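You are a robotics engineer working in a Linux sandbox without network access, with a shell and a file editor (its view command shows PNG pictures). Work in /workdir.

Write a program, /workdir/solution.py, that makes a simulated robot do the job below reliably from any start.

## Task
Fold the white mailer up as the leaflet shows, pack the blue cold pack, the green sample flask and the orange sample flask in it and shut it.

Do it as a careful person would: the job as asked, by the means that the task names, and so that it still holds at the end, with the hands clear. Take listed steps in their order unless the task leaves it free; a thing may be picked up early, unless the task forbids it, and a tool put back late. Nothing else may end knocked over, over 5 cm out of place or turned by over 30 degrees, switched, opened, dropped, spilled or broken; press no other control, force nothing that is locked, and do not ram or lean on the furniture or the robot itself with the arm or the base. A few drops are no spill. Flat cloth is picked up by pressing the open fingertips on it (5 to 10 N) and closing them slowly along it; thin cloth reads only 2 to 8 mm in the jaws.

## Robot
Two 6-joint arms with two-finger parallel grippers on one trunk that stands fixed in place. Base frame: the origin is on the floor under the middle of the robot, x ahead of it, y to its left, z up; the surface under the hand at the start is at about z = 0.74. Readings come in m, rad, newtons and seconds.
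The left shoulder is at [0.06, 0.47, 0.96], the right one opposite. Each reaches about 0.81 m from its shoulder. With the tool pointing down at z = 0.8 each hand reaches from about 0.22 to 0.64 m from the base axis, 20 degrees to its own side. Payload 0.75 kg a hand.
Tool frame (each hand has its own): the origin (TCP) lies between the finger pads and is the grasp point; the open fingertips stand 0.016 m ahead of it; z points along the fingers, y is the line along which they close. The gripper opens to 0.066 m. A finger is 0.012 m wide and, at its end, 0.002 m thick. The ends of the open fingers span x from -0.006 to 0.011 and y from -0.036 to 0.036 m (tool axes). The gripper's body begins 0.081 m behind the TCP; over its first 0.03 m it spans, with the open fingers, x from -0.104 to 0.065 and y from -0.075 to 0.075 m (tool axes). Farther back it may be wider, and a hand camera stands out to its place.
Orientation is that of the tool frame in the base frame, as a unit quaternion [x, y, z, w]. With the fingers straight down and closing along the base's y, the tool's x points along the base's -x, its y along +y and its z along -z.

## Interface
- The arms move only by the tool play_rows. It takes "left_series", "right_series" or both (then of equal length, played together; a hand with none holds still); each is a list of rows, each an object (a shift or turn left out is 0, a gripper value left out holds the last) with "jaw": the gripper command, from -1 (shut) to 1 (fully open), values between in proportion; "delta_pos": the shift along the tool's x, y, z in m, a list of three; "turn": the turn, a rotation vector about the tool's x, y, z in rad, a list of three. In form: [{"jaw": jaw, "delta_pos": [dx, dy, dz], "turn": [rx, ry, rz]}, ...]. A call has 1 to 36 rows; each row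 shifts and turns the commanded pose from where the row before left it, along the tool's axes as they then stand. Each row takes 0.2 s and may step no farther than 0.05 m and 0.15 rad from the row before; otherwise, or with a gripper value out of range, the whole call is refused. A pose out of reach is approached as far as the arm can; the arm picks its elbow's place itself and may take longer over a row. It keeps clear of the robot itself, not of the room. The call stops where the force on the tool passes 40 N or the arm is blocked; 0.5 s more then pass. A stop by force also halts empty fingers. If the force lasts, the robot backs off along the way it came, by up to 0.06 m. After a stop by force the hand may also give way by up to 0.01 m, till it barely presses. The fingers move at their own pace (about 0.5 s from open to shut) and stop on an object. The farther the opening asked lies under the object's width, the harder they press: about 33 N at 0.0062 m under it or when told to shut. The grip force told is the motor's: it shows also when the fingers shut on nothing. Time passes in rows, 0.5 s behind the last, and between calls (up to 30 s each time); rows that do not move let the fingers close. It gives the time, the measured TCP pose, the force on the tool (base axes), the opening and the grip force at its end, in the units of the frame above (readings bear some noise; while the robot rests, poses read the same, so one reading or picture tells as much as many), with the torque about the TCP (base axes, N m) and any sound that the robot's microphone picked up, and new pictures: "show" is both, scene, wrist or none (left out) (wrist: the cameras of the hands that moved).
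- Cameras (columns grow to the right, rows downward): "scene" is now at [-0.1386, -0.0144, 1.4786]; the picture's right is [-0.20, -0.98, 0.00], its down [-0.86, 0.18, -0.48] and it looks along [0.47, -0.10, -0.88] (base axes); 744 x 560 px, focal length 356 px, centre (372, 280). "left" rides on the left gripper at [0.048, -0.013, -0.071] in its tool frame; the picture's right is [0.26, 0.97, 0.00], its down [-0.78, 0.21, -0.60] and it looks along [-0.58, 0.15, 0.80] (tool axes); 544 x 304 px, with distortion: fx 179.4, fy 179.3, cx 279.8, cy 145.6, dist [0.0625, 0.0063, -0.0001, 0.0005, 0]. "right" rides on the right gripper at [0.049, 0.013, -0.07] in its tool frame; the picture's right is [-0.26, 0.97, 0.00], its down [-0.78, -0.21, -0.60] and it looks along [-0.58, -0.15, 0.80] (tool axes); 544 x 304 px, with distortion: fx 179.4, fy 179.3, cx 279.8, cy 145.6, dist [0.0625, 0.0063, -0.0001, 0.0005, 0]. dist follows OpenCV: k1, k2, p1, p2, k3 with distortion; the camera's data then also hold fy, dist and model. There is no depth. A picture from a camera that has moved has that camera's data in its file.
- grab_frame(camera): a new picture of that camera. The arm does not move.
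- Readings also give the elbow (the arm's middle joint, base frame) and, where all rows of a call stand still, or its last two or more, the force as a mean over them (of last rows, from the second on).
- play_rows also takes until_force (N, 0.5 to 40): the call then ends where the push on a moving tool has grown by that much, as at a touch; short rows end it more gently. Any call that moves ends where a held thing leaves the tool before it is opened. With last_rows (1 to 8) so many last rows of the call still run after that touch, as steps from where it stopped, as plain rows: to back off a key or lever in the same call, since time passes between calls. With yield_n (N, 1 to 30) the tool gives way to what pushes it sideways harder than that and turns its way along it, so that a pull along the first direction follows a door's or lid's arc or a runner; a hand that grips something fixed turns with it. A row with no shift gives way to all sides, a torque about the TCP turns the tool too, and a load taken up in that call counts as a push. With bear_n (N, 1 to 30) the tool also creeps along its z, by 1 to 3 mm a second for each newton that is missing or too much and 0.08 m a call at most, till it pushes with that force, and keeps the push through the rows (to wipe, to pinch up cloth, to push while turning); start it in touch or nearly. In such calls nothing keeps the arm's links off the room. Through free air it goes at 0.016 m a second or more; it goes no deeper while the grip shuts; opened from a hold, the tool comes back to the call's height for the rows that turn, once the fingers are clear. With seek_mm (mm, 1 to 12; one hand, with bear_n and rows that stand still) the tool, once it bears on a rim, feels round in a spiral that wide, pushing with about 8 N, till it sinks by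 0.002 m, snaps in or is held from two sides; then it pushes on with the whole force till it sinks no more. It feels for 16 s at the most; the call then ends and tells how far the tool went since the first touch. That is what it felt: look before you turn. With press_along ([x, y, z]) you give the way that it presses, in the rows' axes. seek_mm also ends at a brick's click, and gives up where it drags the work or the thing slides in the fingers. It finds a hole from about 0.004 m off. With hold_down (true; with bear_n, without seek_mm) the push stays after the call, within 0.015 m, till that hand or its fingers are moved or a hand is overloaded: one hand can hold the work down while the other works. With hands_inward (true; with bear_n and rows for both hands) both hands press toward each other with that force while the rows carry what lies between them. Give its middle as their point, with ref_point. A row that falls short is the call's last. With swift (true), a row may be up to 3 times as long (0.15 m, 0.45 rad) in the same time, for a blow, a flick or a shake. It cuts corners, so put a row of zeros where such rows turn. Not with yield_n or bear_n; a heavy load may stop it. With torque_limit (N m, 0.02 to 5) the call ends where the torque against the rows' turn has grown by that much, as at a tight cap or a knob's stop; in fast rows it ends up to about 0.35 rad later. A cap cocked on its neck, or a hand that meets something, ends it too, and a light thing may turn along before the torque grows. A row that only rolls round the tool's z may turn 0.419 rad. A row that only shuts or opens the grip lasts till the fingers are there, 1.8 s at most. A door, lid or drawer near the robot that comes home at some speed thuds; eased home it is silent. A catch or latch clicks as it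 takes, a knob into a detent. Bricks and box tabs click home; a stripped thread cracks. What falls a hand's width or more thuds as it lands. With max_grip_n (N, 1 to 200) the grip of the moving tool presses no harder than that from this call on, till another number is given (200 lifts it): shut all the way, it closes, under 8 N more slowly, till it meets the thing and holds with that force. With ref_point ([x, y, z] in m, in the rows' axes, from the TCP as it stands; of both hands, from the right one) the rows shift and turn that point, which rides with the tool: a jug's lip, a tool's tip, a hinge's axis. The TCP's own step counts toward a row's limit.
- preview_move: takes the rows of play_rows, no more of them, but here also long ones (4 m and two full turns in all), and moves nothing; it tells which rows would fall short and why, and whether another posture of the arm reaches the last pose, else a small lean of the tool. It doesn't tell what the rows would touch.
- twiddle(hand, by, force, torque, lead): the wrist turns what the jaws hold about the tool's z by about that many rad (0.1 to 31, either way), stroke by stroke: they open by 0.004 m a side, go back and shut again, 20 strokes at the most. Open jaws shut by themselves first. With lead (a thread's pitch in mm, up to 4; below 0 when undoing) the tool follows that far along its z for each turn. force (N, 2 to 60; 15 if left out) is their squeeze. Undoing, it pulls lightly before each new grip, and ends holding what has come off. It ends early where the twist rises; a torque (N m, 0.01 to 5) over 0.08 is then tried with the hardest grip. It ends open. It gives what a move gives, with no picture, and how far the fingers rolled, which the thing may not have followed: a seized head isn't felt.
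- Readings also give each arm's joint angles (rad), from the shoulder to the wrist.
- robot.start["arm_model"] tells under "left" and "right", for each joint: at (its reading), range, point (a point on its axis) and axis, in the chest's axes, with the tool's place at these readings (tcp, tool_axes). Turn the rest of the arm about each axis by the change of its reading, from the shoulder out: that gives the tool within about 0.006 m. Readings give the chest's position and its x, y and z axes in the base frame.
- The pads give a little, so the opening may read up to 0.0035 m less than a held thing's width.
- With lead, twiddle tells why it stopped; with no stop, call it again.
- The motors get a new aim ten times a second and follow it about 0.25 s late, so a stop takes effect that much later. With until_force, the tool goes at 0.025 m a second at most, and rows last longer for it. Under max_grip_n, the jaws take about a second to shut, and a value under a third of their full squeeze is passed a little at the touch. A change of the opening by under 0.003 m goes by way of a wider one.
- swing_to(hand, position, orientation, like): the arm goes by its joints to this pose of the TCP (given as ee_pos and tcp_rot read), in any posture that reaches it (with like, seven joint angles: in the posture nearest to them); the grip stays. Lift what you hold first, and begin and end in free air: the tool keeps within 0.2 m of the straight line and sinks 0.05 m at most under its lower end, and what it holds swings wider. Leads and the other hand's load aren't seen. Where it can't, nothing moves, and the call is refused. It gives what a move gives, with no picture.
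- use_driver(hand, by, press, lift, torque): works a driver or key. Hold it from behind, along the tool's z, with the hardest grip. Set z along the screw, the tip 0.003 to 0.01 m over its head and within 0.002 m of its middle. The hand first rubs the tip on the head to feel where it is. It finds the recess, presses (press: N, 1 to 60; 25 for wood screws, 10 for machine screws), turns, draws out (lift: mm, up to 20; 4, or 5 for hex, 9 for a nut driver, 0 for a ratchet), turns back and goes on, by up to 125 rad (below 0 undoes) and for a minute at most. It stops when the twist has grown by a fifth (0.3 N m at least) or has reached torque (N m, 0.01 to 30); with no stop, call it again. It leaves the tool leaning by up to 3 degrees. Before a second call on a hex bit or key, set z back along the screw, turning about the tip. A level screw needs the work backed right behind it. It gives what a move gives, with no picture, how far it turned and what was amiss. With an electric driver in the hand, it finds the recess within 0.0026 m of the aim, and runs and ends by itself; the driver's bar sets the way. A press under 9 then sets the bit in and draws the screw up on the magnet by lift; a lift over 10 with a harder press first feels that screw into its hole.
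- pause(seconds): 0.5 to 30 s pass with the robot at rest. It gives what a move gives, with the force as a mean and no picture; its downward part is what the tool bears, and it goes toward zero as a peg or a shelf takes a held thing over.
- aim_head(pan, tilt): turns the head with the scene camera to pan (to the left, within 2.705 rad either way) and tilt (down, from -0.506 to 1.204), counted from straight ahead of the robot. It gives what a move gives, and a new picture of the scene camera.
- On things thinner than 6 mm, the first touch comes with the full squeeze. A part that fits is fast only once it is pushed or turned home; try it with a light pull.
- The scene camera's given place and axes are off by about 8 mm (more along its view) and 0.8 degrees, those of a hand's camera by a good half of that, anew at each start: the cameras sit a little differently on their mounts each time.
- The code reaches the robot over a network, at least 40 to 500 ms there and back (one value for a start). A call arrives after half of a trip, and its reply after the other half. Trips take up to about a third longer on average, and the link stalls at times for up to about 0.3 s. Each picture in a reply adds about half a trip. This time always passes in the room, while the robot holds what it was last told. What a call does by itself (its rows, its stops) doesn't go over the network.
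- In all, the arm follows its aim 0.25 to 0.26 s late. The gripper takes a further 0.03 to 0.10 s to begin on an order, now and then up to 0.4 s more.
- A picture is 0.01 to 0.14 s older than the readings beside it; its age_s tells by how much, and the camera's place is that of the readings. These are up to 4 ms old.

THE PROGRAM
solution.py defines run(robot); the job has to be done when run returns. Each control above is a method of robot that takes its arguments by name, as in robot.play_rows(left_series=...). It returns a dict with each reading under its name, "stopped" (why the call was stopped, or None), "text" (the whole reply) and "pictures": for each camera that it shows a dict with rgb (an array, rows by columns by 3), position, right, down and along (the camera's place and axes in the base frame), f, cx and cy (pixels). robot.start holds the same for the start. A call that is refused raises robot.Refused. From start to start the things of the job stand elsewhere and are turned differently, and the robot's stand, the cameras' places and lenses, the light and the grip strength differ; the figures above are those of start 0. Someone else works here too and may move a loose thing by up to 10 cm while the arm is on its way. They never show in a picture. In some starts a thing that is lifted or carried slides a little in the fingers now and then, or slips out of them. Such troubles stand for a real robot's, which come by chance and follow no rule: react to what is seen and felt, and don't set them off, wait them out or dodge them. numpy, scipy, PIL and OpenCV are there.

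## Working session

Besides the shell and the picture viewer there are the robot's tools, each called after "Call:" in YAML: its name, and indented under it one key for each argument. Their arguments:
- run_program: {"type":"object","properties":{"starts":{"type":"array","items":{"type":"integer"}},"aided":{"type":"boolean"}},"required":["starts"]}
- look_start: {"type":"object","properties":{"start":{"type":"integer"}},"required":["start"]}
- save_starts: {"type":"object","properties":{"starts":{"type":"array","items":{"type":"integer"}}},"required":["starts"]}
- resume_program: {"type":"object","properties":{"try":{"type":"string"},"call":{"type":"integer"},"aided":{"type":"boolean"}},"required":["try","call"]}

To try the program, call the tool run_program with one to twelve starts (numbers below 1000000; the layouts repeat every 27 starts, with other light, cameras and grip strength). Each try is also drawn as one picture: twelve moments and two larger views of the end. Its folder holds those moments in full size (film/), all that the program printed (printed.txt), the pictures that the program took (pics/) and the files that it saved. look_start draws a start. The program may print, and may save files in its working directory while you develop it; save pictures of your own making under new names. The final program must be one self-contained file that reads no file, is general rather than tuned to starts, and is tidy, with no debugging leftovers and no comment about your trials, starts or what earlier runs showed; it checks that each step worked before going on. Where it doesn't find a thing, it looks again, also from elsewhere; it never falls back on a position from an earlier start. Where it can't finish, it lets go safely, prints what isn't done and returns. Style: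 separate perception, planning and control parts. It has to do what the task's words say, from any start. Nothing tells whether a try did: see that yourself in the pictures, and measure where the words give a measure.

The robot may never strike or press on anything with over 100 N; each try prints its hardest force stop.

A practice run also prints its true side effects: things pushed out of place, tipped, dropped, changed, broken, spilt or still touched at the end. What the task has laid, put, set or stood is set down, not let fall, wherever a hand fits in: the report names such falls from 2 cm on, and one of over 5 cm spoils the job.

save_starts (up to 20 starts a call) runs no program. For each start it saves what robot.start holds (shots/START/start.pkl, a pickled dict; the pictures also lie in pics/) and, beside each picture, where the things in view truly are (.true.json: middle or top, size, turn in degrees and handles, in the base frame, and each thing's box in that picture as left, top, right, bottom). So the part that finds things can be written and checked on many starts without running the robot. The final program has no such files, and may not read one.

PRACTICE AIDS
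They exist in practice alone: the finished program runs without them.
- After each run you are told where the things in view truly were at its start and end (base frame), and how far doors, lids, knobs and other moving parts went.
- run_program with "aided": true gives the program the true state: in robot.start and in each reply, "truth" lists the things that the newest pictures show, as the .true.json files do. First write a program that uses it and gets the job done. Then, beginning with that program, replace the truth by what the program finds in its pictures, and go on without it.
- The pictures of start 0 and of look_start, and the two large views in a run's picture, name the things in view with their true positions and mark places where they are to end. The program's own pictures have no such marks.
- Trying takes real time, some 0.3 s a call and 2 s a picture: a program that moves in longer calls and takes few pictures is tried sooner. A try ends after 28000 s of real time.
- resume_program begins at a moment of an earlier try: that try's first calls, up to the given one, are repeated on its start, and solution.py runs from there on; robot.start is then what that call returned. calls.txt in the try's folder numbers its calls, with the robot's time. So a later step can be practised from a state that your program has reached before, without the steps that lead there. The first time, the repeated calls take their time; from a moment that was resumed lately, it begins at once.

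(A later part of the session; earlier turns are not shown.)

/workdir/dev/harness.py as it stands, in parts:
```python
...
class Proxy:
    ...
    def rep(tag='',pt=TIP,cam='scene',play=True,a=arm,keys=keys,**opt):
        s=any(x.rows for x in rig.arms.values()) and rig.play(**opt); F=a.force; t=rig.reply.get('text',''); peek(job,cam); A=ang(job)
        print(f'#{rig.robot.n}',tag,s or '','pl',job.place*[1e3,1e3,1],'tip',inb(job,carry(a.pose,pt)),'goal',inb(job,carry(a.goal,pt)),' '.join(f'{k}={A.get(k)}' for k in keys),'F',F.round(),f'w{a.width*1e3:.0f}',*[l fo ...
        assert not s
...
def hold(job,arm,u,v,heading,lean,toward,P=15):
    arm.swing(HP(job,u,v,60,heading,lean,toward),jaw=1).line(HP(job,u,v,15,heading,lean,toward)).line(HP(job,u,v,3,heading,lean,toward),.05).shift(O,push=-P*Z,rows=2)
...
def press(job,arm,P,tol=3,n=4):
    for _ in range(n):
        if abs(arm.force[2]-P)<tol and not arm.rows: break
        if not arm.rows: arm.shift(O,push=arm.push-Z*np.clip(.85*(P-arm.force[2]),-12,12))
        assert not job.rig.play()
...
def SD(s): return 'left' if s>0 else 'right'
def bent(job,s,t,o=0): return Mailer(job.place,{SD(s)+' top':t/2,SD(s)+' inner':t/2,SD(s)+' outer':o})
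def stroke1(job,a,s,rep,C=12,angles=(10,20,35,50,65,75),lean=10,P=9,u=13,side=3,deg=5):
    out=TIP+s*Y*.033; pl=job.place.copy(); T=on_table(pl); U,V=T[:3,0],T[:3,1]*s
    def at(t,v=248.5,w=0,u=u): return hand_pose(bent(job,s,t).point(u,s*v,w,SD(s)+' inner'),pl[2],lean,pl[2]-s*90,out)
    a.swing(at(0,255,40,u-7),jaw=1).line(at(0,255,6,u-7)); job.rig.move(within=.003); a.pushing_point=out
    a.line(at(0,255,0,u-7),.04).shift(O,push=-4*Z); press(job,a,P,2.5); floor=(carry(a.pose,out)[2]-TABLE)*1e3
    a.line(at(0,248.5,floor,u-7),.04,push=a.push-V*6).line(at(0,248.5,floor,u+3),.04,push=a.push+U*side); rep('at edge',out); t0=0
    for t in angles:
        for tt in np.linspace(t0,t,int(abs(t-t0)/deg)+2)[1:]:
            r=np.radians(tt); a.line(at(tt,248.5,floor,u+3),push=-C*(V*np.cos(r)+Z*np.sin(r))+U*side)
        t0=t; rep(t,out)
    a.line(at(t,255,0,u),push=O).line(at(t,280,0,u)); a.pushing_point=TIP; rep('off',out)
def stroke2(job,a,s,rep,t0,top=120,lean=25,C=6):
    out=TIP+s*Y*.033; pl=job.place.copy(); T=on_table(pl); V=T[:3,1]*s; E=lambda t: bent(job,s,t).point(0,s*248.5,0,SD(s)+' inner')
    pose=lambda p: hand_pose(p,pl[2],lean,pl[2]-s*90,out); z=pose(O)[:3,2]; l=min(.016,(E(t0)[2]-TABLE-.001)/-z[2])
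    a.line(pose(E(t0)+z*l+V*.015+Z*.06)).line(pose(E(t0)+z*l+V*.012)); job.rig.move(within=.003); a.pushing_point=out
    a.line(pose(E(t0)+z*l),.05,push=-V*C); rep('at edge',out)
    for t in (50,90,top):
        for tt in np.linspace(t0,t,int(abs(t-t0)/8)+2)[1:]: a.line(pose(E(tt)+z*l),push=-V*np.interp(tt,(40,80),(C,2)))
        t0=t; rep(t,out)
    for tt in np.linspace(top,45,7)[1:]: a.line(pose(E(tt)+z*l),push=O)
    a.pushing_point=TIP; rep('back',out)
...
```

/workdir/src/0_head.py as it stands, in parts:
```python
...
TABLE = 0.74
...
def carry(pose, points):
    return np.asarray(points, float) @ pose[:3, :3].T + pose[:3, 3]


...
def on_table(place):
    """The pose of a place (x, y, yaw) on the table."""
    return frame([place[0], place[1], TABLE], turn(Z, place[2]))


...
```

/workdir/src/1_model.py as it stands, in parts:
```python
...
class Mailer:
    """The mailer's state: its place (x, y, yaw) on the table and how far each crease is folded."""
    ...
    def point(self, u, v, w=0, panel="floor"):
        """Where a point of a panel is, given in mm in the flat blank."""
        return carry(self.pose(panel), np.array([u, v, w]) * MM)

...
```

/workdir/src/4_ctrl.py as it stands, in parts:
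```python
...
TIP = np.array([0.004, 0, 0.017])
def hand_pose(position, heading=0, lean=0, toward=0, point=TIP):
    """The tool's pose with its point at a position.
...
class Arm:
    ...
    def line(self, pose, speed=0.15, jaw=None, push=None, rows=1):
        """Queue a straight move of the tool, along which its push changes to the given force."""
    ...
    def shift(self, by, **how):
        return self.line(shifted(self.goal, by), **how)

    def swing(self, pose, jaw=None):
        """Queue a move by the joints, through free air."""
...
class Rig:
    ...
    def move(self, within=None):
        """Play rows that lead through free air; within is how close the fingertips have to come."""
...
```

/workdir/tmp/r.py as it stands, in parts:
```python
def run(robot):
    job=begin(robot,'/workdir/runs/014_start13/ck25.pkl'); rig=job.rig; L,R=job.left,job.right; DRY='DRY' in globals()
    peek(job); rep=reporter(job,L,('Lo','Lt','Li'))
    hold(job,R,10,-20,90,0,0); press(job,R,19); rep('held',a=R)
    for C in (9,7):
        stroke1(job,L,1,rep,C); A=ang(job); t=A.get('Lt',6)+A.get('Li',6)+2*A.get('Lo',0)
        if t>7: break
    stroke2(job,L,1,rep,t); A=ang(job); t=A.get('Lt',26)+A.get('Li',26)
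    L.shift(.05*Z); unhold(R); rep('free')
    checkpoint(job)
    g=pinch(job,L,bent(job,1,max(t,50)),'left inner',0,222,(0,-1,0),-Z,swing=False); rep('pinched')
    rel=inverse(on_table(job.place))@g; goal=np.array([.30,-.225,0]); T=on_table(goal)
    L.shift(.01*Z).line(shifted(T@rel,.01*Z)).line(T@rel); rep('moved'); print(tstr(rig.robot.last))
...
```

```bash
cd /workdir; cat src/0_head.py src/1_model.py src/4_ctrl.py src/5_plan.py src/6_job.py
```

```text
"""Fold the white mailer, pack the cold pack and both flasks into it, and shut it.

Parts: geometry, the mailer's model, perception, kinematics, control, planning, and the job.
Lengths are metres and angles of creases and turns are degrees. Poses are 4 x 4 matrices.
The mailer's own frame lies on the table under the middle of its floor: u points to the
lid, v to the left and w up.
"""
import cv2
import numpy as np
from scipy import ndimage, optimize
from scipy.spatial.transform import Rotation

TABLE = 0.74
HANDS = ("left", "right")
MM = 0.001


class Trouble(Exception):
    """A step of the job that could not be done."""


# ----------------------------------------------------------------------------------------
# Geometry
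# ----------------------------------------------------------------------------------------

X, Y, Z = np.eye(3)


def unit(v):
    v = np.asarray(v, float)
    return v / np.linalg.norm(v, axis=-1, keepdims=True)


def from_rotvec(v):
    return cv2.Rodrigues(np.asarray(v, float))[0]


def to_rotvec(matrix):
    return Rotation.from_matrix(matrix).as_rotvec()


def turn(axis, degrees):
    return from_rotvec(np.asarray(axis, float) * np.radians(degrees))


def frame(position=(0, 0, 0), rotation=np.eye(3)):
    pose = np.eye(4)
    pose[:3, :3], pose[:3, 3] = rotation, position
    return pose


def inverse(pose):
    return frame(-pose[:3, :3].T @ pose[:3, 3], pose[:3, :3].T)


def carry(pose, points):
    return np.asarray(points, float) @ pose[:3, :3].T + pose[:3, 3]


def shifted(pose, by):
    return frame(pose[:3, 3] + by, pose[:3, :3])


def nudged(pose, step):
    """The pose shifted by step[:3] and turned about its own origin by step[3:]."""
    return frame(pose[:3, 3] + step[:3], from_rotvec(step[3:]) @ pose[:3, :3])


def about(point, axis, degrees):
    """The motion that turns about an axis through a point."""
    rotation = turn(axis, degrees)
    return frame(point - rotation @ point, rotation)


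def gap(start, end):
    """The step that nudges start to end."""
    return np.r_[end[:3, 3] - start[:3, 3], to_rotvec(end[:3, :3] @ start[:3, :3].T)]


def on_table(place):
    """The pose of a place (x, y, yaw) on the table."""
    return frame([place[0], place[1], TABLE], turn(Z, place[2]))


def wrap(degrees, period=360):
    return (degrees + period / 2) % period - period / 2


# ----------------------------------------------------------------------------------------
# The mailer's model
# ----------------------------------------------------------------------------------------

CARD = 3 * MM

# The left half of the flat blank's outline as (u, v) in mm; None marks a slit between panels.
HALF_OUTLINE = [
    (316.5, 0), (316.5, 58), (314, 68), (308, 74), (299, 76.5), (249, 77.5), (249, 82), (241, 82),
    (220, 146.5), (185, 146.5), (172, 141), (160, 132), (150, 121), (143, 110), (138, 97), (136, 82), None,
    (131, 90), (131, 121), (117, 144.5), (66, 144.5), None,
    (60, 150), (60, 168), (56.5, 170), (56, 175), (53, 248.5),
    (-53, 248.5), (-56, 175), (-56.5, 170), (-60, 168), (-60, 150), None,
    (-66, 144.5), (-117, 144.5), (-131, 121), (-131, 90), (-134, 90), (-134, 15)]


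def flat_polygon():
    half = np.array([corner for corner in HALF_OUTLINE if corner]) * MM
    return np.vstack([half, half[::-1] * [1, -1]])


def flat_edges(spacing=4):
    """Points along the flat blank's upper rim, with the rim's outward normals."""
    points, normals = [], []
    for start, end in zip(HALF_OUTLINE, HALF_OUTLINE[1:]):
        if start is None or end is None or np.hypot(*np.subtract(end, start)) < 6:
            continue
        along = np.subtract(end, start)
        count = int(max(1, np.hypot(*along) // spacing))
        for share in (np.arange(count) + 0.5) / count:
            u, v = start + share * along
            for side in (1, -1):
                points.append([u * MM, side * v * MM, CARD - 0.2 * MM])
                normals.append(unit([along[1], -side * along[0], 0]))
    return np.array(points), np.array(normals)


def mirrored(corners):
    return corners + [(u, -v) for u, v in corners[::-1]]


def lay_out_panels():
    """Each panel's parent, its outline in the flat blank, and the way it extends from its crease.

    An outline begins and ends on the panel's crease. Parents come before their children.
    """
    panels = {"floor": (None, mirrored([(-59, 93), (59, 93)]), None),
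              "front": ("floor", mirrored([(-59, 90), (-134, 90)]), -X),
              "back": ("floor", mirrored([(59, 90), (134, 90)]), X),
              "lid": ("back", mirrored([(134, 82), (249, 82)]), X),
              "flap": ("lid", mirrored([(249, 77.5), (299, 76.5), (308, 74), (314, 68), (316.5, 58)]), X)}
    ear = [(62, 90), (62, 141), (66, 144.5), (117, 144.5), (131, 121), (131, 90)]
    wing = [(136, 82), (138, 97), (143, 110), (150, 121), (160, 132), (172, 141), (185, 146.5), (220, 146.5), (241, 82)]
    for side, sign in SIDES.items():
        for name, parent, outline in (
                ("front ear", "front", [(-u, v) for u, v in ear]), ("back ear", "back", ear), ("wing", "lid", wing),
                ("outer", "floor", [(-60, 93), (-60, 168), (60, 168), (60, 93)]),
                ("top", side + " outer", [(-56.5, 168), (-56, 175), (56, 175), (56.5, 168)]),
                ("inner", side + " top", [(-56, 175), (-53, 248.5), (53, 248.5), (56, 175)])):
            panels[f"{side} {name}"] = (parent, [(u, sign * v) for u, v in outline], sign * Y)
    return {name: (parent, np.array(outline) * MM, way) for name, (parent, outline, way) in panels.items()}


SIDES = {"left": 1, "right": -1}
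PANELS = lay_out_panels()


class Mailer:
    """The mailer's state: its place (x, y, yaw) on the table and how far each crease is folded."""

    def __init__(self, place, folds=()):
        self.place = np.array(place, float)
        self.folds = {**dict.fromkeys(list(PANELS)[1:], 0.0), **dict(folds)}

    def with_folds(self, folds):
        return Mailer(self.place, {**self.folds, **folds})

    def pose(self, panel="floor"):
        """The pose that carries a panel's points from the flat blank to where they are."""
        parent, outline, way = PANELS[panel]
        if parent is None:
            return on_table(self.place)
        return self.pose(parent) @ about([*outline[0], CARD / 2], np.cross(way, Z), self.folds[panel])

    def point(self, u, v, w=0, panel="floor"):
        """Where a point of a panel is, given in mm in the flat blank."""
        return carry(self.pose(panel), np.array([u, v, w]) * MM)

    def distance(self, panel, points):
        """About how far points are from a panel; negative inside it."""
        local = carry(inverse(self.pose(panel)), points)
        outline = PANELS[panel][1]
        along = unit(np.roll(outline, -1, 0) - outline)
        normals = along[:, ::-1] * [1, -1]
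        normals *= np.sign(((outline - outline.mean(0)) * normals).sum(1))[:, None]
        beside = (local[:, :2] @ normals.T - (outline * normals).sum(1)).max(1)
        above = abs(local[:, 2] - CARD / 2) - CARD / 2
        return np.hypot(np.maximum(beside, 0), np.maximum(above, 0)) + np.minimum(np.maximum(beside, above), 0)


# ----------------------------------------------------------------------------------------
# Control
# ----------------------------------------------------------------------------------------

ROW_TIME = 0.2
ROW_SHIFT, ROW_TURN, ROWS_PER_CALL = 0.042, 0.135, 36
DOWN = np.diag([-1.0, 1.0, -1.0])
TIP = np.array([0.004, 0, 0.017])


def hand_pose(position, heading=0, lean=0, toward=0, point=TIP):
    """The tool's pose with its point at a position.

    The hand's camera looks along the bearing heading and the jaws close across it; the
    fingers lean from straight down toward the bearing toward.
    """
    rotation = turn(turn(Z, toward) @ -Y, lean) @ turn(Z, heading) @ DOWN
    return frame(position - rotation @ point, rotation)


def jaw_for(width):
    return float(np.clip(2 * width / OPENING - 1, -1, 1))


class Arm:
    """One arm: where it is, where it is meant to go, and the rows queued for it.

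    The joints are soft and have friction. So the motors are aimed ahead of the goal: by the
    friction's dead band in the direction of travel, and by the give that yields a wanted push.
    """

    STIFFNESS = np.array([43, 265, 227, 10.4, 37, 10.4])
    DEAD_BAND = np.array([5, 10, 6, 2, 2, 4]) * 1e-3

    def __init__(self, hand, start):
        self.hand, self.chain = hand, Chain(start, hand)
        self.take(start)
        self.rows, self.pushing_point = [], TIP
        self.resync()

    def take(self, reply):
        rotation = Rotation.from_quat(reply[self.hand + "_tcp_rot"]).as_matrix()
        self.read = frame(reply[self.hand + "_ee_pos"], rotation)
        self.q = self.chain.read_joints(self.read, np.array(reply[self.hand + "_joint angles"])[Chain.JOINTS])
        self.force = np.array(reply[self.hand + "_ft_force"])
        self.width = reply[self.hand + "_grip_width"]

    def resync(self):
        """Take the place where the arm has got to as its goal and as the motors' aim."""
        self.aim_q = self.goal_q = self.q
        self.lead, self.push = np.zeros(6), np.zeros(3)

    @property
    def pose(self):
        return self.chain.true_pose(self.q)

    @property
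    def tip(self):
        return carry(self.pose, TIP)

    @property
    def goal(self):
        return self.chain.true_pose(self.goal_q)

    def _step(self, q, jaw=None):
        """Queue one step of the goal; it takes more than one row only where one is too short."""
        self.lead = np.clip(self.lead + 3 * (q - self.goal_q), -self.DEAD_BAND, self.DEAD_BAND)
        self.goal_q = q
        pose, jacobian, _ = self.chain.links(q)
        wrench = np.r_[self.push, np.cross(pose[:3, :3] @ self.pushing_point, self.push)]
        start, end = self.aim_q, q + self.lead + jacobian.T @ wrench / self.STIFFNESS
        step = gap(self.chain.read_pose(start), self.chain.read_pose(end))
        count = int(max(np.linalg.norm(step[:3]) / 0.048, np.linalg.norm(step[3:]) / 0.146)) + 1
        for share in np.arange(1, count + 1) / count:
            before, self.aim_q = self.aim_q, start + share * (end - start)
            step = inverse(self.chain.read_pose(before)) @ self.chain.read_pose(self.aim_q)
            row = {"delta_pos": step[:3, 3].tolist(), "turn": to_rotvec(step[:3, :3]).tolist()}
            self.rows.append(row if jaw is None else {**row, "jaw": jaw})

    def line(self, pose, speed=0.15, jaw=None, push=None, rows=1):
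        """Queue a straight move of the tool, along which its push changes to the given force."""
        start, first_push = self.goal, self.push
        step = gap(start, pose)
        count = int(np.ceil(max(np.linalg.norm(step[:3]) / (speed * ROW_TIME), np.linalg.norm(step[3:]) / ROW_TURN, rows)))
        for share in np.arange(1, count + 1) / count:
            q, miss = self.chain.joints(nudged(start, share * step), self.goal_q)
            if miss > 0.003:
                raise Trouble(f"the {self.hand} hand cannot reach {pose[:3, 3].round(3)}")
            if push is not None:
                self.push = first_push + share * (push - first_push)
            self._step(q, jaw)
        return self

    def shift(self, by, **how):
        return self.line(shifted(self.goal, by), **how)

    def swing(self, pose, jaw=None):
        """Queue a move by the joints, through free air."""
        end = self.chain.posture(pose)
        if end is None:
            raise Trouble(f"the {self.hand} hand cannot reach {pose[:3, 3].round(3)}")
        path = np.linspace(self.goal_q, end, 25)
        poses = [self.chain.read_pose(q) for q in path]
        steps = np.array([gap(a, b) for a, b in zip(poses, poses[1:])])
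        rows = np.maximum(np.linalg.norm(steps[:, :3], axis=1) / ROW_SHIFT, np.linalg.norm(steps[:, 3:], axis=1) / ROW_TURN)
        rows = np.r_[0, np.cumsum(rows + 1e-6)]
        for at in np.linspace(0, rows[-1], int(rows[-1]) + 2)[1:]:
            self._step(np.array([np.interp(at, rows, joint) for joint in path.T]), jaw)
        return self

    def wait(self, rows=1, jaw=None):
        self.rows += [{} if jaw is None else {"jaw": jaw}] * rows
        return self

    def learn(self, share):
        """Put a share of what the last free move fell short by down to the motors' aim."""
        self.aim_q = self.aim_q - share * (self.goal_q - self.q)
        self.lead = np.clip(self.lead + 3 * (self.goal_q - self.q), -self.DEAD_BAND, self.DEAD_BAND)

    def miss(self):
        return np.linalg.norm(self.tip - carry(self.goal, TIP))


class Rig:
    """Both arms and the cameras."""

    def __init__(self, robot):
        self.robot, self.reply = robot, robot.start
        self.arms = {hand: Arm(hand, robot.start) for hand in HANDS}
        pictures = robot.start["pictures"]
        self.mounts = {hand: find_mount(pictures[hand], inverse(arm.read) @ told_pose(pictures[hand]))
                       for hand, arm in self.arms.items()}
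        self.scene_pose = told_pose(pictures["scene"])

    def take(self, reply):
        self.reply = reply
        for arm in self.arms.values():
            arm.take(reply)

    def play(self, **options):
        """Play the queued rows of both arms. Returns why they were stopped, or None."""
        moving = [arm for arm in self.arms.values() if arm.rows]
        count = max(len(arm.rows) for arm in moving)
        series = {arm.hand + "_series": arm.rows + [{}] * (count - len(arm.rows)) for arm in moving}
        for arm in moving:
            arm.rows = []
        for first in range(0, count, ROWS_PER_CALL):
            part = {name: rows[first:first + ROWS_PER_CALL] for name, rows in series.items()}
            self.take(self.robot.play_rows(**part, **options))
            if self.reply["stopped"]:
                for arm in moving:
                    arm.resync()
                break
        return self.reply["stopped"]

    def move(self, within=None):
        """Play rows that lead through free air; within is how close the fingertips have to come."""
        moving = [arm for arm in self.arms.values() if arm.rows]
        for _ in range(4):
            if self.play():
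                raise Trouble(f"a hand was stopped on its way: {self.reply['stopped']}")
            off = [arm for arm in moving if within and arm.miss() > within]
            for arm in moving:
                arm.learn(0.9 if arm in off else 0.3)
            if not off:
                return
            moving = [arm.shift(np.zeros(3)) for arm in off]
        self.play()

    def view(self, camera):
        pose = self.scene_pose if camera == "scene" else self.arms[camera].pose @ self.mounts[camera]
        return View(self.robot.grab_frame(camera=camera)["pictures"][camera], pose)


# ----------------------------------------------------------------------------------------
# Planning
# ----------------------------------------------------------------------------------------

REST = {"left": hand_pose([0.32, 0.20, 0.96], -30), "right": hand_pose([0.36, -0.45, 0.95], 10)}

# Poses from which the hands' cameras see the flat blank in widely different postures.
SURVEY_POSES = {
    "left": [hand_pose([0.33, -0.13, 0.86], 0, 40, -30), hand_pose([0.33, -0.02, 0.84], -20, 30, -100),
             hand_pose([0.38, 0.00, 0.87], -90), hand_pose([0.41, 0.03, 0.87], 180, 35, -20),
             hand_pose([0.50, -0.04, 0.85], 180, 30, -80)],
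    "right": [hand_pose([0.42, -0.28, 0.85], -130, 35, 60), hand_pose([0.41, -0.38, 0.86], 20, 20, 80),
              hand_pose([0.32, -0.12, 0.86], 50, 10, -100), hand_pose([0.40, -0.36, 0.84], 110, 15, -60),
              hand_pose([0.50, -0.20, 0.86], 170, 5, 30)]}


# ----------------------------------------------------------------------------------------
# The job
# ----------------------------------------------------------------------------------------

class Job:
    def __init__(self, robot):
        self.rig = Rig(robot)
        self.left, self.right = (self.rig.arms[hand] for hand in HANDS)
        self.place = None

    def rest(self, *arms):
        for arm in arms:
            arm.swing(REST[arm.hand])
        self.rig.move()

    def survey(self):
        """Find the flat blank, and true up the arms and the scene camera against it."""
        rig = self.rig
        self.rest(self.left, self.right)
        view = rig.view("scene")
        place, match = spot_blank(view)
        survey = Survey({hand: arm.chain for hand, arm in rig.arms.items()}, rig.mounts, view.pose, place)
        survey.add("scene", None, *sight_on_blank(view, place, (6, 4, 3, 2, 2))[:2])
        for arm in (self.left, self.right):
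            for pose in SURVEY_POSES[arm.hand]:
                arm.swing(pose).wait()
                rig.move()
                pose, knowledge, count = sight_on_blank(rig.view(arm.hand), survey.place, (25, 25, 16, 16, 10, 6, 4, 3, 3))
                print(arm.hand, count, gap(arm.pose @ rig.mounts[arm.hand], pose) * [1e3, 1e3, 1e3, 57, 57, 57])
                if count > 70:
                    survey.add(arm.hand, arm.q, pose, knowledge)
            self.rest(arm)
        self.place, rig.scene_pose = survey.place, survey.scene_pose
        print(survey.place*[1e3,1e3,1], survey.misses(survey.state)[39:].reshape(-1,6), [a.chain.error*1e3 for a in rig.arms.values()])
```

```bash
cd /workdir; cat src/2_percept.py src/3_kin.py; cat dev/mk.sh dev/dry.py
```

```text
# ----------------------------------------------------------------------------------------
# Perception
# ----------------------------------------------------------------------------------------

def told_pose(picture):
    axes = np.stack([picture["right"], picture["down"], picture["along"]], 1)
    return frame(picture["position"], Rotation.from_matrix(axes).as_matrix())


class View:
    """A picture together with the pose of the camera that took it."""

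    def __init__(self, picture, pose):
        self.picture, self.pose = picture, pose
        self.rgb = picture["rgb"].astype(np.float32)
        self.pale = cv2.GaussianBlur(self.rgb.min(2), (0, 0), 0.7)

    def project(self, points, pose=None):
        picture = self.picture
        seen = carry(inverse(self.pose if pose is None else pose), points)
        depth = np.maximum(seen[..., 2], 1e-3)
        x, y = seen[..., 0] / depth, seen[..., 1] / depth
        k1, k2, p1, p2 = picture.get("dist", np.zeros(5))[:4]
        r2 = np.minimum(x * x + y * y, 9)
        gain = 1 + k1 * r2 + k2 * r2 * r2
        column = x * gain + 2 * p1 * x * y + p2 * (r2 + 2 * x * x)
        row = y * gain + p1 * (r2 + 2 * y * y) + 2 * p2 * x * y
        return np.stack([picture["cx"] + picture["f"] * column - 0.5,
                         picture["cy"] + picture.get("fy", picture["f"]) * row - 0.5], -1)

    def from_above(self, xs, ys, height):
        """The picture laid on a level plane, with rows along xs and columns along ys."""
        grid = np.stack(np.meshgrid(xs, ys, [height], indexing="ij"), -1)[:, :, 0]
        pixels = self.project(grid).astype(np.float32)
        return cv2.remap(self.rgb, pixels[..., 0], pixels[..., 1], cv2.INTER_LINEAR)


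def sample(image, pixels):
    return ndimage.map_coordinates(image, [pixels[..., 1], pixels[..., 0]], order=1, cval=np.nan)


def best_offsets(strength, offsets, reach):
    """Per row of edge strengths, the offset of the best edge near the middle and its strength."""
    best = np.clip(np.argmax(strength * np.exp(-0.5 * (offsets / reach) ** 2), 1), 1, len(offsets) - 2)
    before, at, after = (strength[np.arange(len(best)), best + i] for i in (-1, 0, 1))
    bend = before - 2 * at + after
    fine = np.clip(0.5 * (before - after) / np.where(bend < 0, bend, -np.inf), -1, 1)
    return offsets[best] + fine * (offsets[1] - offsets[0]), at


def fit_edges(project, state, spread, measure, reaches):
    """Fit a state so that the points project(state) fall on edges, in searches that narrow.

    measure(state, reach) gives the edges' pixels, their normals and which of them were found.
    Returns the state, what the edges tell about it (an inverse covariance) and how many fit.
    """
    prior, start = np.diag(1 / np.square(spread)), state
    for reach in reaches:
        edges, normals, found = measure(state, reach)
        scale = max(0.5, reach / 5)
        for _ in range(3):
            pixels = project(state)
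            miss = ((edges - pixels) * normals).sum(1)
            slopes = np.stack([((project(state + step) - pixels) * normals).sum(1) / step.sum()
                               for step in np.diag(spread) * 1e-3], 1)
            weight = found / (scale ** 2 + miss ** 2) / 4
            knowledge = slopes.T @ (weight[:, None] * slopes)
            state = state + np.linalg.solve(knowledge + prior, slopes.T @ (weight * miss) - prior @ (state - start))
    return state, knowledge, int((found & (abs(miss) < 1)).sum())


def image_normals(view, points, tangents, outward, pose=None):
    """The pixels of points on edges, and the edges' normals in the picture on the outward side."""
    pixels = view.project(points, pose)
    along = unit(view.project(points + MM * tangents, pose) - pixels + 1e-9)
    normals = np.stack([along[:, 1], -along[:, 0]], 1)
    side = ((view.project(points + MM * outward, pose) - pixels) * normals).sum(1)
    return pixels, normals * np.where(side < 0, -1, 1)[:, None]


# The corners of a finger in the tool's frame, with y counted from its pad.
FINGER_OUTLINE = [((0.0174, 0.0205, -0.025), (0.0088, 0.0024, 0.017), 14, X),
                  ((0.0088, 0.0001, 0.017), (-0.0009, 0.0001, 0.0169), 6, Z),
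                  ((-0.0009, 0.0001, 0.0169), (-0.0194, 0.0052, -0.035), 14, -X)]
OPENING = 0.066


def find_mount(picture, told):
    """A hand camera's true pose in the tool's frame, from where it sees the open fingers."""
    points, tangents, signs = [], [], []
    for side in (1, -1):
        for start, end, count, _ in FINGER_OUTLINE:
            start, end = (np.add(corner, OPENING / 2 * Y) * [1, side, 1] for corner in (start, end))
            shares = np.linspace(0.08, 0.94, count) if count > 6 else np.linspace(0.2, 0.8, count)
            points += [start + share * (end - start) for share in shares]
            tangents += [unit(end - start)] * count
            signs += [side] * count
    points, tangents, signs = np.array(points), np.array(tangents), np.array(signs)
    view = View(picture, told)

    def outline(step):
        pixels = view.project(points, nudged(told, step))
        along = unit(view.project(points + MM * tangents, nudged(told, step)) - pixels)
        return pixels, np.stack([-along[:, 1], along[:, 0]], 1) * signs[:, None]

    def measure(step, reach):
        pixels, normals = outline(step)
        offsets = np.arange(-reach - 1, reach + 1.1, 0.5)
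        line = sample(sharp, pixels[:, None] + offsets[:, None] * normals[:, None])
        offset, strength = best_offsets(np.nan_to_num(line[:, 4:] - line[:, :-4]), offsets[2:-2], np.inf)
        return pixels + offset[:, None] * normals, normals, strength > 15

    sharp = cv2.GaussianBlur(view.rgb[..., 1], (0, 0), 0.7)
    soft = np.log(cv2.GaussianBlur(view.rgb[..., 1], (0, 0), 1.5) + 15)
    steps = np.arange(-0.016, 0.0161, 0.0016)
    shifts = np.stack(np.meshgrid(steps, steps, steps), -1).reshape(-1, 3)
    pixels, normals = view.project(points - shifts[:, None]), outline(np.zeros(6))[1]
    contrast = np.nan_to_num(sample(soft, pixels + 3 * normals) - sample(soft, pixels - 3 * normals))
    score = np.minimum(contrast, 0.5).mean(1) - np.square(shifts / 0.087).sum(1)
    step = np.r_[shifts[np.argmax(score)], 0, 0, 0]
    step = fit_edges(lambda step: view.project(points, nudged(told, step)), step,
                     [0.01] * 3 + [0.01] * 3, measure, (6, 4, 3, 2))[0]
    return nudged(told, step)


def spot_blank(view):
    """The flat blank's rough place (x, y, yaw) and how well it matches, from a view of the table."""
    cell = 4 * MM
    xs, ys = np.arange(-0.2, 0.9, cell), np.arange(-0.8, 0.6, cell)
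    top = view.from_above(xs, ys, TABLE + CARD)
    pale, bright = top.min(2), top.max(2)
    work = np.ix_((xs > 0.22) & (xs < 0.64), abs(ys + 0.15) < 0.4)
    white = np.percentile(pale[work], 90)
    card = (pale > 0.68 * white) & (pale > 0.75 * bright)
    evidence = np.where(card, 1, np.where(bright > 0.4 * white, -1, 0)).astype(np.float32)
    half, best = 88, (-np.inf, None)
    for yaw in range(-60, 61, 3):
        corners = flat_polygon() @ turn(Z, yaw)[:2, :2].T / cell + half
        inside = cv2.fillPoly(np.zeros((2 * half + 1,) * 2, np.float32), [np.int32(corners[:, ::-1].round())], 1)
        pattern = 2 * inside - cv2.dilate(inside, np.ones((13, 13)))
        score = cv2.matchTemplate(evidence, pattern, cv2.TM_CCORR) / abs(pattern).sum()
        row, column = np.unravel_index(score.argmax(), score.shape)
        if score[row, column] > best[0]:
            best = score[row, column], np.array([xs[row + half], ys[column + half], yaw])
    return best[1], best[0]


def sight_on_blank(view, place, reaches):
    """The camera's pose as the flat blank's outline shows it: pose, inverse covariance, edge count."""
    points, outward = flat_edges()
    points, outward = carry(on_table(place), points), outward @ turn(Z, place[2]).T
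    white, bright = np.percentile(view.pale, 97), view.rgb.max(2)

    def measure(step, reach):
        pixels, normals = image_normals(view, points, np.cross(outward, Z), outward, nudged(view.pose, step))
        offsets = np.arange(-reach - 3, reach + 3.1, 0.5)
        lines = pixels[:, None] + offsets[:, None] * normals[:, None]
        pale = sample(view.pale, lines)
        card_on_table = (pale[:, :-12] > 0.55 * white) & (sample(bright, lines)[:, 12:] > 0.36 * white)
        drop = np.nan_to_num((pale[:, 4:-8] - pale[:, 8:-4]) * card_on_table)
        offset, strength = best_offsets(drop, offsets[6:-6], reach)
        return pixels + offset[:, None] * normals, normals, strength > 0.1 * white

    step, knowledge, count = fit_edges(lambda step: view.project(points, nudged(view.pose, step)), np.zeros(6),
                                       [0.008] * 3 + [0.05] * 3, measure, reaches)
    return nudged(view.pose, step), knowledge, count


class Survey:
    """Finds both arms' errors, the scene camera's pose and the blank's place from sights on the blank."""

    def __init__(self, chains, mounts, scene_pose, place):
        self.chains, self.mounts, self.told_scene, self.first_place = chains, mounts, scene_pose, place
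        self.place, self.scene_pose, self.sights = place, scene_pose, []
        arm = Chain.ERROR_SPREAD
        self.spread = np.r_[0.05, 0.05, 10, [0.008] * 3, [0.014] * 3, arm, arm]
        self.state = np.zeros(len(self.spread))

    def add(self, camera, q, pose, knowledge):
        """Take in a camera's pose that was sighted with the blank at its present estimate."""
        play = np.zeros(6) if camera == "scene" else np.square([0.9 * MM] * 3 + [0.004] * 3)
        covariance = np.linalg.inv(knowledge + np.eye(6)) + np.diag(play)
        weights = np.linalg.cholesky(np.linalg.inv(covariance)).T
        self.sights.append((camera, q, inverse(on_table(self.place)) @ pose, weights))
        self.state = optimize.least_squares(self.misses, self.state, loss="soft_l1", f_scale=2).x
        self.place, self.scene_pose, errors = self._unpack(self.state)
        for hand in HANDS:
            self.chains[hand].error = errors[hand]

    def _unpack(self, state):
        values = state * self.spread
        errors = dict(zip(HANDS, np.split(values[9:], 2)))
        return self.first_place + values[:3], nudged(self.told_scene, values[3:9]), errors

    def misses(self, state):
        place, scene_pose, errors = self._unpack(state)
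        misses = [state]
        for camera, q, relative, weights in self.sights:
            pose = scene_pose
            if camera != "scene":
                pose = self.chains[camera].true_pose(q, errors[camera]) @ self.mounts[camera]
            misses.append(weights @ gap(on_table(place) @ relative, pose))
        return np.concatenate(misses)


# ----------------------------------------------------------------------------------------
# Kinematics
# ----------------------------------------------------------------------------------------

class Chain:
    """One arm's joints, and how far its hand truly lies from where the motors read it."""

    JOINTS = [0, 1, 3, 4, 5, 6]
    # Spread of the errors: joint zeros, shoulder shift, tool shift and tool turn.
    ERROR_SPREAD = np.r_[0.03, 0.01, 0.01, 0.05, 0.035, 0.04, [0.003] * 3, [0.0012] * 3, 0.004, 0.004, 0.01]

    def __init__(self, start, hand):
        model, chest = start["arm_model"][hand], np.array(start["chest position"])
        self.zero = np.array(model["at"])[self.JOINTS]
        self.limits = np.array(model["range"])[self.JOINTS]
        self.points = np.array(model["point"])[self.JOINTS] + chest
        self.axes = unit(np.array(model["axis"])[self.JOINTS])
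        axes = Rotation.from_matrix(np.array(model["tool_axes"]).T).as_matrix()
        self.tool = frame(model["tcp"] + chest, axes)
        self.shoulder = self.points[1]
        self.error = np.zeros(len(self.ERROR_SPREAD))

    def links(self, q):
        """The read pose of the tool at joint angles q, its Jacobian and the joints' places."""
        rotation, shift = np.eye(3), np.zeros(3)
        axes, points = np.empty((6, 3)), np.empty((6, 3))
        for i in range(6):
            axes[i], points[i] = rotation @ self.axes[i], rotation @ self.points[i] + shift
            rotation = rotation @ from_rotvec(self.axes[i] * (q[i] - self.zero[i]))
            shift = points[i] - rotation @ self.points[i]
        pose = frame(shift, rotation) @ self.tool
        return pose, np.vstack([np.cross(axes, pose[:3, 3] - points).T, axes.T]), points

    def read_pose(self, q):
        return self.links(q)[0]

    def true_pose(self, q, error=None):
        error = self.error if error is None else error
        return shifted(self.read_pose(q + error[:6]), error[6:9]) @ frame(error[9:12], from_rotvec(error[12:]))

    def _solve(self, pose, q, offset):
        weights = np.array([1, 1, 1, 0.2, 0.2, 0.2])
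        for _ in range(40):
            now, jacobian, _ = self.links(q + offset)
            miss = gap(now, pose) * weights
            if np.linalg.norm(miss) < 5e-5:
                break
            jacobian = jacobian * weights[:, None]
            step = jacobian.T @ np.linalg.solve(jacobian @ jacobian.T + 2e-5 * np.eye(6), miss)
            q = np.clip(q + step * min(1, 0.4 / abs(step).max()), self.limits[:, 0], self.limits[:, 1])
        return q, np.linalg.norm(miss)

    def read_joints(self, pose, near):
        """The joint angles at which the motors read this pose."""
        return self._solve(pose, near, 0)[0]

    def joints(self, pose, near):
        """The joint angles that truly put the tool at this pose, and by how much they miss it."""
        error = self.error
        flange = shifted(pose @ inverse(frame(error[9:12], from_rotvec(error[12:]))), -error[6:9])
        return self._solve(flange, near, error[:6])

    def posture(self, pose):
        """The joint angles for a pose with the elbow up and the wrist bent down, or None."""
        reach = pose[:3, 3] - 0.2 * pose[:3, 2] - self.shoulder
        heading = np.arctan2(reach[1], reach[0])
        guess = np.array([heading * self.axes[0][2], 0.4, 1.3, 0, 1.4, 0])
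        rest = self.read_pose(guess)[:3, :3]
        roll = rest.T @ pose[:3, :3]
        sense = self.axes[5] @ self.tool[:3, 2]
        guess[5] = np.clip(sense * np.arctan2(roll[1, 0] - roll[0, 1], roll[0, 0] + roll[1, 1]), -2.9, 2.9)
        q, miss = self.joints(pose, guess)
        roomy = min((q - self.limits[:, 0]).min(), (self.limits[:, 1] - q).min()) > 0.08
        return q if miss < 0.001 and roomy and q[2] > 0.25 and q[4] > 0.15 else None
cat src/[0-9]_*.py dev/harness.py - > solution.py
[ "$1" = n ] || python3 dev/dry.py
"""kinematic dry run of solution.py from a checkpoint: catches errors and unreachable poses"""
import sys,os,traceback,pickle,re,numpy as np
os.makedirs('/workdir/tmp/dry',exist_ok=True); os.chdir('/workdir/tmp/dry')
src=open('/workdir/solution.py').read(); G={'__name__':'sol','DRY':True}; exec(compile(src,'solution.py','exec'),G)
out=sys.stdout
class Fake:
    class Refused(Exception): pass
    def __init__(s): s.start={}; s.q=None; s.t=0; s.w={'left':.066,'right':.066}; s.pics=pickle.load(open('/workdir/shots/13/start.pkl','rb'))['pictures']
    def reply(s,pics=()):
        r={'time_s':s.t,'stopped':None,'text':'','pictures':{c:s.pics[c] for c in pics}}
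        for h,a in s.job.rig.arms.items():
            P=a.chain.read_pose(a.goal_q); q=np.zeros(7); q[[0,1,3,4,5,6]]=a.goal_q
            r.update({h+'_gripper_force':0,h+'_ee_pos':P[:3,3],h+'_tcp_rot':G['Rotation'].from_matrix(P[:3,:3]).as_quat(),h+'_joint angles':q,h+'_ft_force':-a.push,h+'_wrist_torque':[0,0,0],h+'_grip_width':s.w[h]})
        return r
    def play_rows(s,**k):
        for h in ('left','right'):
            for r in k.get(h+'_series',[]):
                if 'jaw' in r: s.w[h]=.06 if k.get('max_grip_n',200)<20 else (r['jaw']+1)*.033
        s.t+=.2*len(k.get('left_series') or k['right_series'])+.7; return s.reply()
    def pause(s,seconds): s.t+=seconds; return s.reply()
    def grab_frame(s,camera): return {'pictures':{camera:s.pics[camera]},'text':''}
f=Fake(); b=G['begin']
def begin(robot,ck=None):
    f.job=b(robot,ck); return f.job
G['begin']=begin
try: G['run'](f); print('dry ok, sim s',round(f.t),file=out)
except Exception: print(''.join(traceback.format_exc().splitlines(True)[-7:]),file=out)
```

View /workdir/start0/pics/000_scene.png

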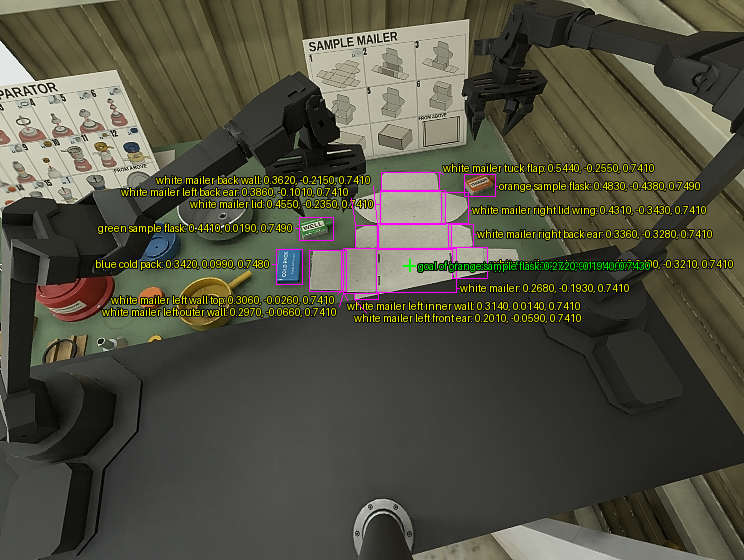

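```bash
cd /workdir; cat runs/049_start13/log.txt | cut -c1-220; echo; cat runs/046_start13/log.txt | cut -c1-220 | tail -40; tail -30 runs/046_start13/solution.py 2>/dev/null; ls runs/046_start13
```

```text
#26 t0 grab scene base [0.295, -0.243, 0.741] yaw -2 tilt 0 | 
#28 held  pl [ 300.6 -241.1   -1.8] tip [ 12.  -23.4   1.5] goal [ 10.  -20.2   3. ] Lo=0.0 Lt=-0.0 Li=None F [ 3.  0. 19.] w66
#33 at edge  pl [ 301.6 -243.9   -3.5] tip [  3.4 245.9  -0.7] goal [  7.3 251.6  -0.8] Lo=0.1 Lt=-0.0 Li=-0.1 F [-13.  22.  10.] w66
#35 10  pl [ 303.  -248.1   -6.3] tip [  3.4 246.1   6.4] goal [  1.9 252.3  12.7] Lo=2.6 Lt=0.2 Li=-0.0 F [-1. 10. -5.] w66
#37 20 stopped in row 3 (right hand): the force on the tool passed its limit at 40 N (the readings are from after the stop); the commanded pose is now the measured one pl [ 304.  -253.3   -8.8] tip [  3.8 245.1  19.4] go

#26 t0 grab scene base [0.295, -0.243, 0.741] yaw -2 tilt 0 | 
#30 held  pl [ 300.6 -241.1   -1.8] tip [  1.7 -22.9   1.5] goal [  0.  -20.2   3. ] Lo=0.0 Lt=-0.0 Li=None F [ 0. -1. 22.] w66
#34 at edge  pl [ 300.6 -241.3   -1.8] tip [ -5.6 245.7  -0.6] goal [ -0.  248.7  -1. ] Lo=0.1 Lt=-0.0 Li=-0.1 F [-6. 26. 11.] w66
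#36 5  pl [ 300.6 -241.3   -1.8] tip [ -5.6 245.9   6. ] goal [ -0.1 248.4  12.6] Lo=1.8 Lt=0.9 Li=0.7 F [ 1.  5. -5.] w66
#38 10  pl [ 300.6 -241.3   -1.8] tip [ -5.6 244.2  19.8] goal [ -0.1 246.8  26.1] Lo=2.8 Lt=5.0 Li=4.9 F [ 2.  5. -6.] w66
#40 15  pl [ 300.6 -241.3   -1.8] tip [ -5.6 240.8  32.8] goal [ -0.  244.   39.4] Lo=4.5 Lt=8.5 Li=8.2 F [ 1.  6. -5.] w66
#42 22  pl [ 300.6 -241.3   -1.8] tip [-16.5 227.1  52.4] goal [ -0.  238.3  57.5] Lo=0.4 Lt=0.1 Li=0.2 F [-0.  1. -5.] w66
#44 30  pl [ 300.6 -241.3   -1.8] tip [-14.1 220.1  71.1] goal [ -0.  229.1  77.1] Lo=0.4 Lt=0.1 Li=0.2 F [-2.  6. -3.] w66
#46 40  pl [ 300.6 -241.3   -1.8] tip [-12.5 205.6  95.8] goal [ -0.  213.9  99.6] Lo=0.4 Lt=0.1 Li=0.2 F [-6. 15. -0.] w66
#48 50  pl [ 300.6 -241.3   -1.8] tip [-11.3 189.3 113.6] goal [ -0. 195. 119.] Lo=0.4 Lt=0.1 Li=0.2 F [-8. 17. -0.] w66
#50 off  pl [ 300.6 -241.3   -1.8] tip [ -0.5 217.7 158.2] goal [ -0.  217.3 161.7] Lo=0.4 Lt=0.1 Li=0.2 F [  7. -13.   1.] w66
#54 at edge  pl [ 300.6 -242.3   -1.8] tip [ -6.  245.9  -0.4] goal [ -0.  249.5  -0.9] Lo=0.7 Lt=-0.1 Li=-0.2 F [-6. 32. 13.] w66
#56 5  pl [ 300.6 -242.3   -1.8] tip [ -6.2 245.8   5. ] goal [ -0.1 249.2  12.6] Lo=2.8 Lt=-0.1 Li=-0.2 F [ 4.  7. -6.] w66
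#58 10  pl [ 300.6 -242.3   -1.8] tip [ -6.  243.6  19.2] goal [ -0.1 247.6  26.1] Lo=0.0 Lt=8.1 Li=8.1 F [ 2.  9. -5.] w66
#60 15  pl [ 300.6 -242.3   -1.8] tip [ -6.3 238.3  34.8] goal [ -0.  244.8  39.4] Lo=1.6 Lt=13.1 Li=12.9 F [ 3.  6. -5.] w66
#62 22  pl [ 300.6 -242.3   -1.8] tip [-10.7 230.6  51.5] goal [ -0.  239.1  57.5] Lo=7.5 Lt=15.4 Li=14.6 F [ 2.  5. -4.] w66
#64 30  pl [ 300.6 -242.3   -1.8] tip [-14.6 217.7  74.9] goal [ -0.  229.9  77.2] Lo=19.1 Lt=15.0 Li=12.5 F [-1.  8. -1.] w66
#66 40  pl [ 300.6 -242.3   -1.8] tip [-14.5 204.2  94.2] goal [ -0.  214.7  99.6] Lo=29.5 Lt=14.1 Li=11.1 F [-6. 16.  0.] w66
#68 50  pl [ 300.6 -242.3   -1.8] tip [-14.4 188.  110.7] goal [ -0.  195.8 119.1] Lo=39.3 Lt=13.1 Li=10.2 F [-7. 18. -1.] w66
#70 off  pl [ 300.6 -242.3   -1.8] tip [ -0.6 219.  157.3] goal [ -0.  218.1 161.7] Lo=11.3 Lt=1.9 Li=0.1 F [  7. -14.   1.] w66
#72 later  pl [ 300.6 -242.3   -1.8] tip [ -0.6 219.  157.3] goal [ -0.  218.1 161.7] Lo=11.3 Lt=1.9 Li=0.1 F [  7. -14.   1.] w66
== checkpoint 72 
    if tag is not None: print('   clear',tag,'; '.join(out))
    return out
def on_panel(m,panel,u,v,w,z,y,point=TIP):
    """tool pose with its point at (u,v,w) of a panel, tool z and y given in the panel's flat axes"""
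    z=unit(z); y=unit(np.array(y)-z*np.dot(y,z)); Rm=np.stack([np.cross(y,z),y,z],1)
    return m.pose(panel)@frame(np.array([u,v,w])*MM-Rm@point,Rm)
def flick(job,a,s,C,angles,rep,lean=10,P=9,deg=4,follow=0,u=0):
    """friction lift of a side wing (s=+1 left); the other hand holds"""
    rig=job.rig; out=TIP+s*Y*.033; D=-s*on_table(job.place)[:3,1]; place=job.place.copy()
    def at(t,r=155.5,w=0):
        p=Mailer(place,{('left' if s>0 else 'right')+' outer':t}).point(u,s*(93+r),w,('left' if s>0 else 'right')+' outer')
        return hand_pose(p,place[2],lean-follow*t,place[2]-s*90,out)
    a.swing(at(0,162,40),jaw=1).line(at(0,162,6)); rig.move(within=.003); a.pushing_point=out
    a.line(at(0,162,0),.04).shift(O,push=-4*Z); press(job,a,P,2.5); floor=carry(a.pose,out)[2]-TABLE
    a.line(at(0,155.5,floor*1e3),.04,push=a.push+D*(C+3)); rep('at edge',out); t0=0
    for t in angles:
        for tt in np.linspace(t0,t,int(abs(t-t0)/deg)+2)[1:]:
            a.line(at(tt,155.5,floor*1e3),push=turn(np.cross(D,Z),-tt)@D*C)
        t0=t; rep(t,out)
    return at
def run(robot):
    job=begin(robot,'/workdir/runs/014_start13/ck25.pkl'); rig=job.rig; L,R=job.left,job.right
    peek(job); rep=reporter(job,L,('Lo','Lt','Li'))
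    hold(job,R,0,-20,90,0,0); press(job,R,22); rep('held',a=R)
    for C in (4,6,9):
        at=flick(job,L,1,C,(5,10,15,22,30,40,50),rep)
        L.shift(O,push=O).line(at(45,175)).line(at(45,220)); rep('off')
        if ang(job).get('Lo',0)>8: break
    rig.robot.pause(seconds=5); rep('later')
    checkpoint(job)
calls.txt
ck72.pkl
film
film.png
log.txt
pics
printed.txt
shot026_scene.pkl
shot030_scene.pkl
shot034_scene.pkl
shot036_scene.pkl
shot038_scene.pkl
shot040_scene.pkl
shot042_scene.pkl
shot044_scene.pkl
shot046_scene.pkl
shot048_scene.pkl
shot050_scene.pkl
shot054_scene.pkl
shot056_scene.pkl
shot058_scene.pkl
shot060_scene.pkl
shot062_scene.pkl
shot064_scene.pkl
shot066_scene.pkl
shot068_scene.pkl
shot070_scene.pkl
shot072_scene.pkl
solution.py
```

```bash
cd /workdir; python3 - <<'E'
import re
s=open('dev/harness.py').read()
a=s.index('def stroke1'); b=s.index('def stroke2')
s=s[:a]+'''def stroke1(job,a,s,rep,C=7,angles=(10,20,35,50,65,75),lean=10,P=9,u=3,deg=5):
    out=TIP+s*Y*.033; pl=job.place.copy(); T=on_table(pl); U,V=T[:3,0],T[:3,1]*s
    def at(t,v=248.5,w=0,u=u): return hand_pose(Mailer(pl,{SD(s)+' top':t/2,SD(s)+' inner':t/2}).point(u,s*v,w,SD(s)+' inner'),pl[2],lean,pl[2]-s*90,out)
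    a.swing(at(0,255,40),jaw=1).line(at(0,255,6)); job.rig.move(within=.003); a.pushing_point=out
    a.line(at(0,255,0),.04).shift(O,push=-4*Z); press(job,a,P,2.5); floor=(carry(a.pose,out)[2]-TABLE)*1e3
    a.line(at(0,248.5,floor),.04,push=a.push-V*(C+1)); rep('at edge',out); t0=0
    for t in angles:
        for tt in np.linspace(t0,t,int(abs(t-t0)/deg)+2)[1:]:
            r=np.radians(tt); a.line(at(tt,248.5,floor),push=-C*(V*np.cos(r)+Z*np.sin(r)))
        t0=t; rep(t,out)
    a.line(at(t,255,0),push=O).line(at(t,280,0)); a.pushing_point=TIP; rep('off',out)
'''+s[b:]
open('dev/harness.py','w').write(s)
s=open('tmp/r.py').read()
s=s.replace("hold(job,R,10,-20,90,0,0); press(job,R,19); rep('held',a=R)","hold(job,R,0,-20,90,0,0); press(job,R,19); R.shift(O,push=R.push+3*Y); rep('held',a=R)").replace("for C in (9,7):","for C in (7,9):")
open('tmp/r.py','w').write(s)
E
sh dev/mk.sh < tmp/r.py
```

```text
dry ok, sim s 94
```

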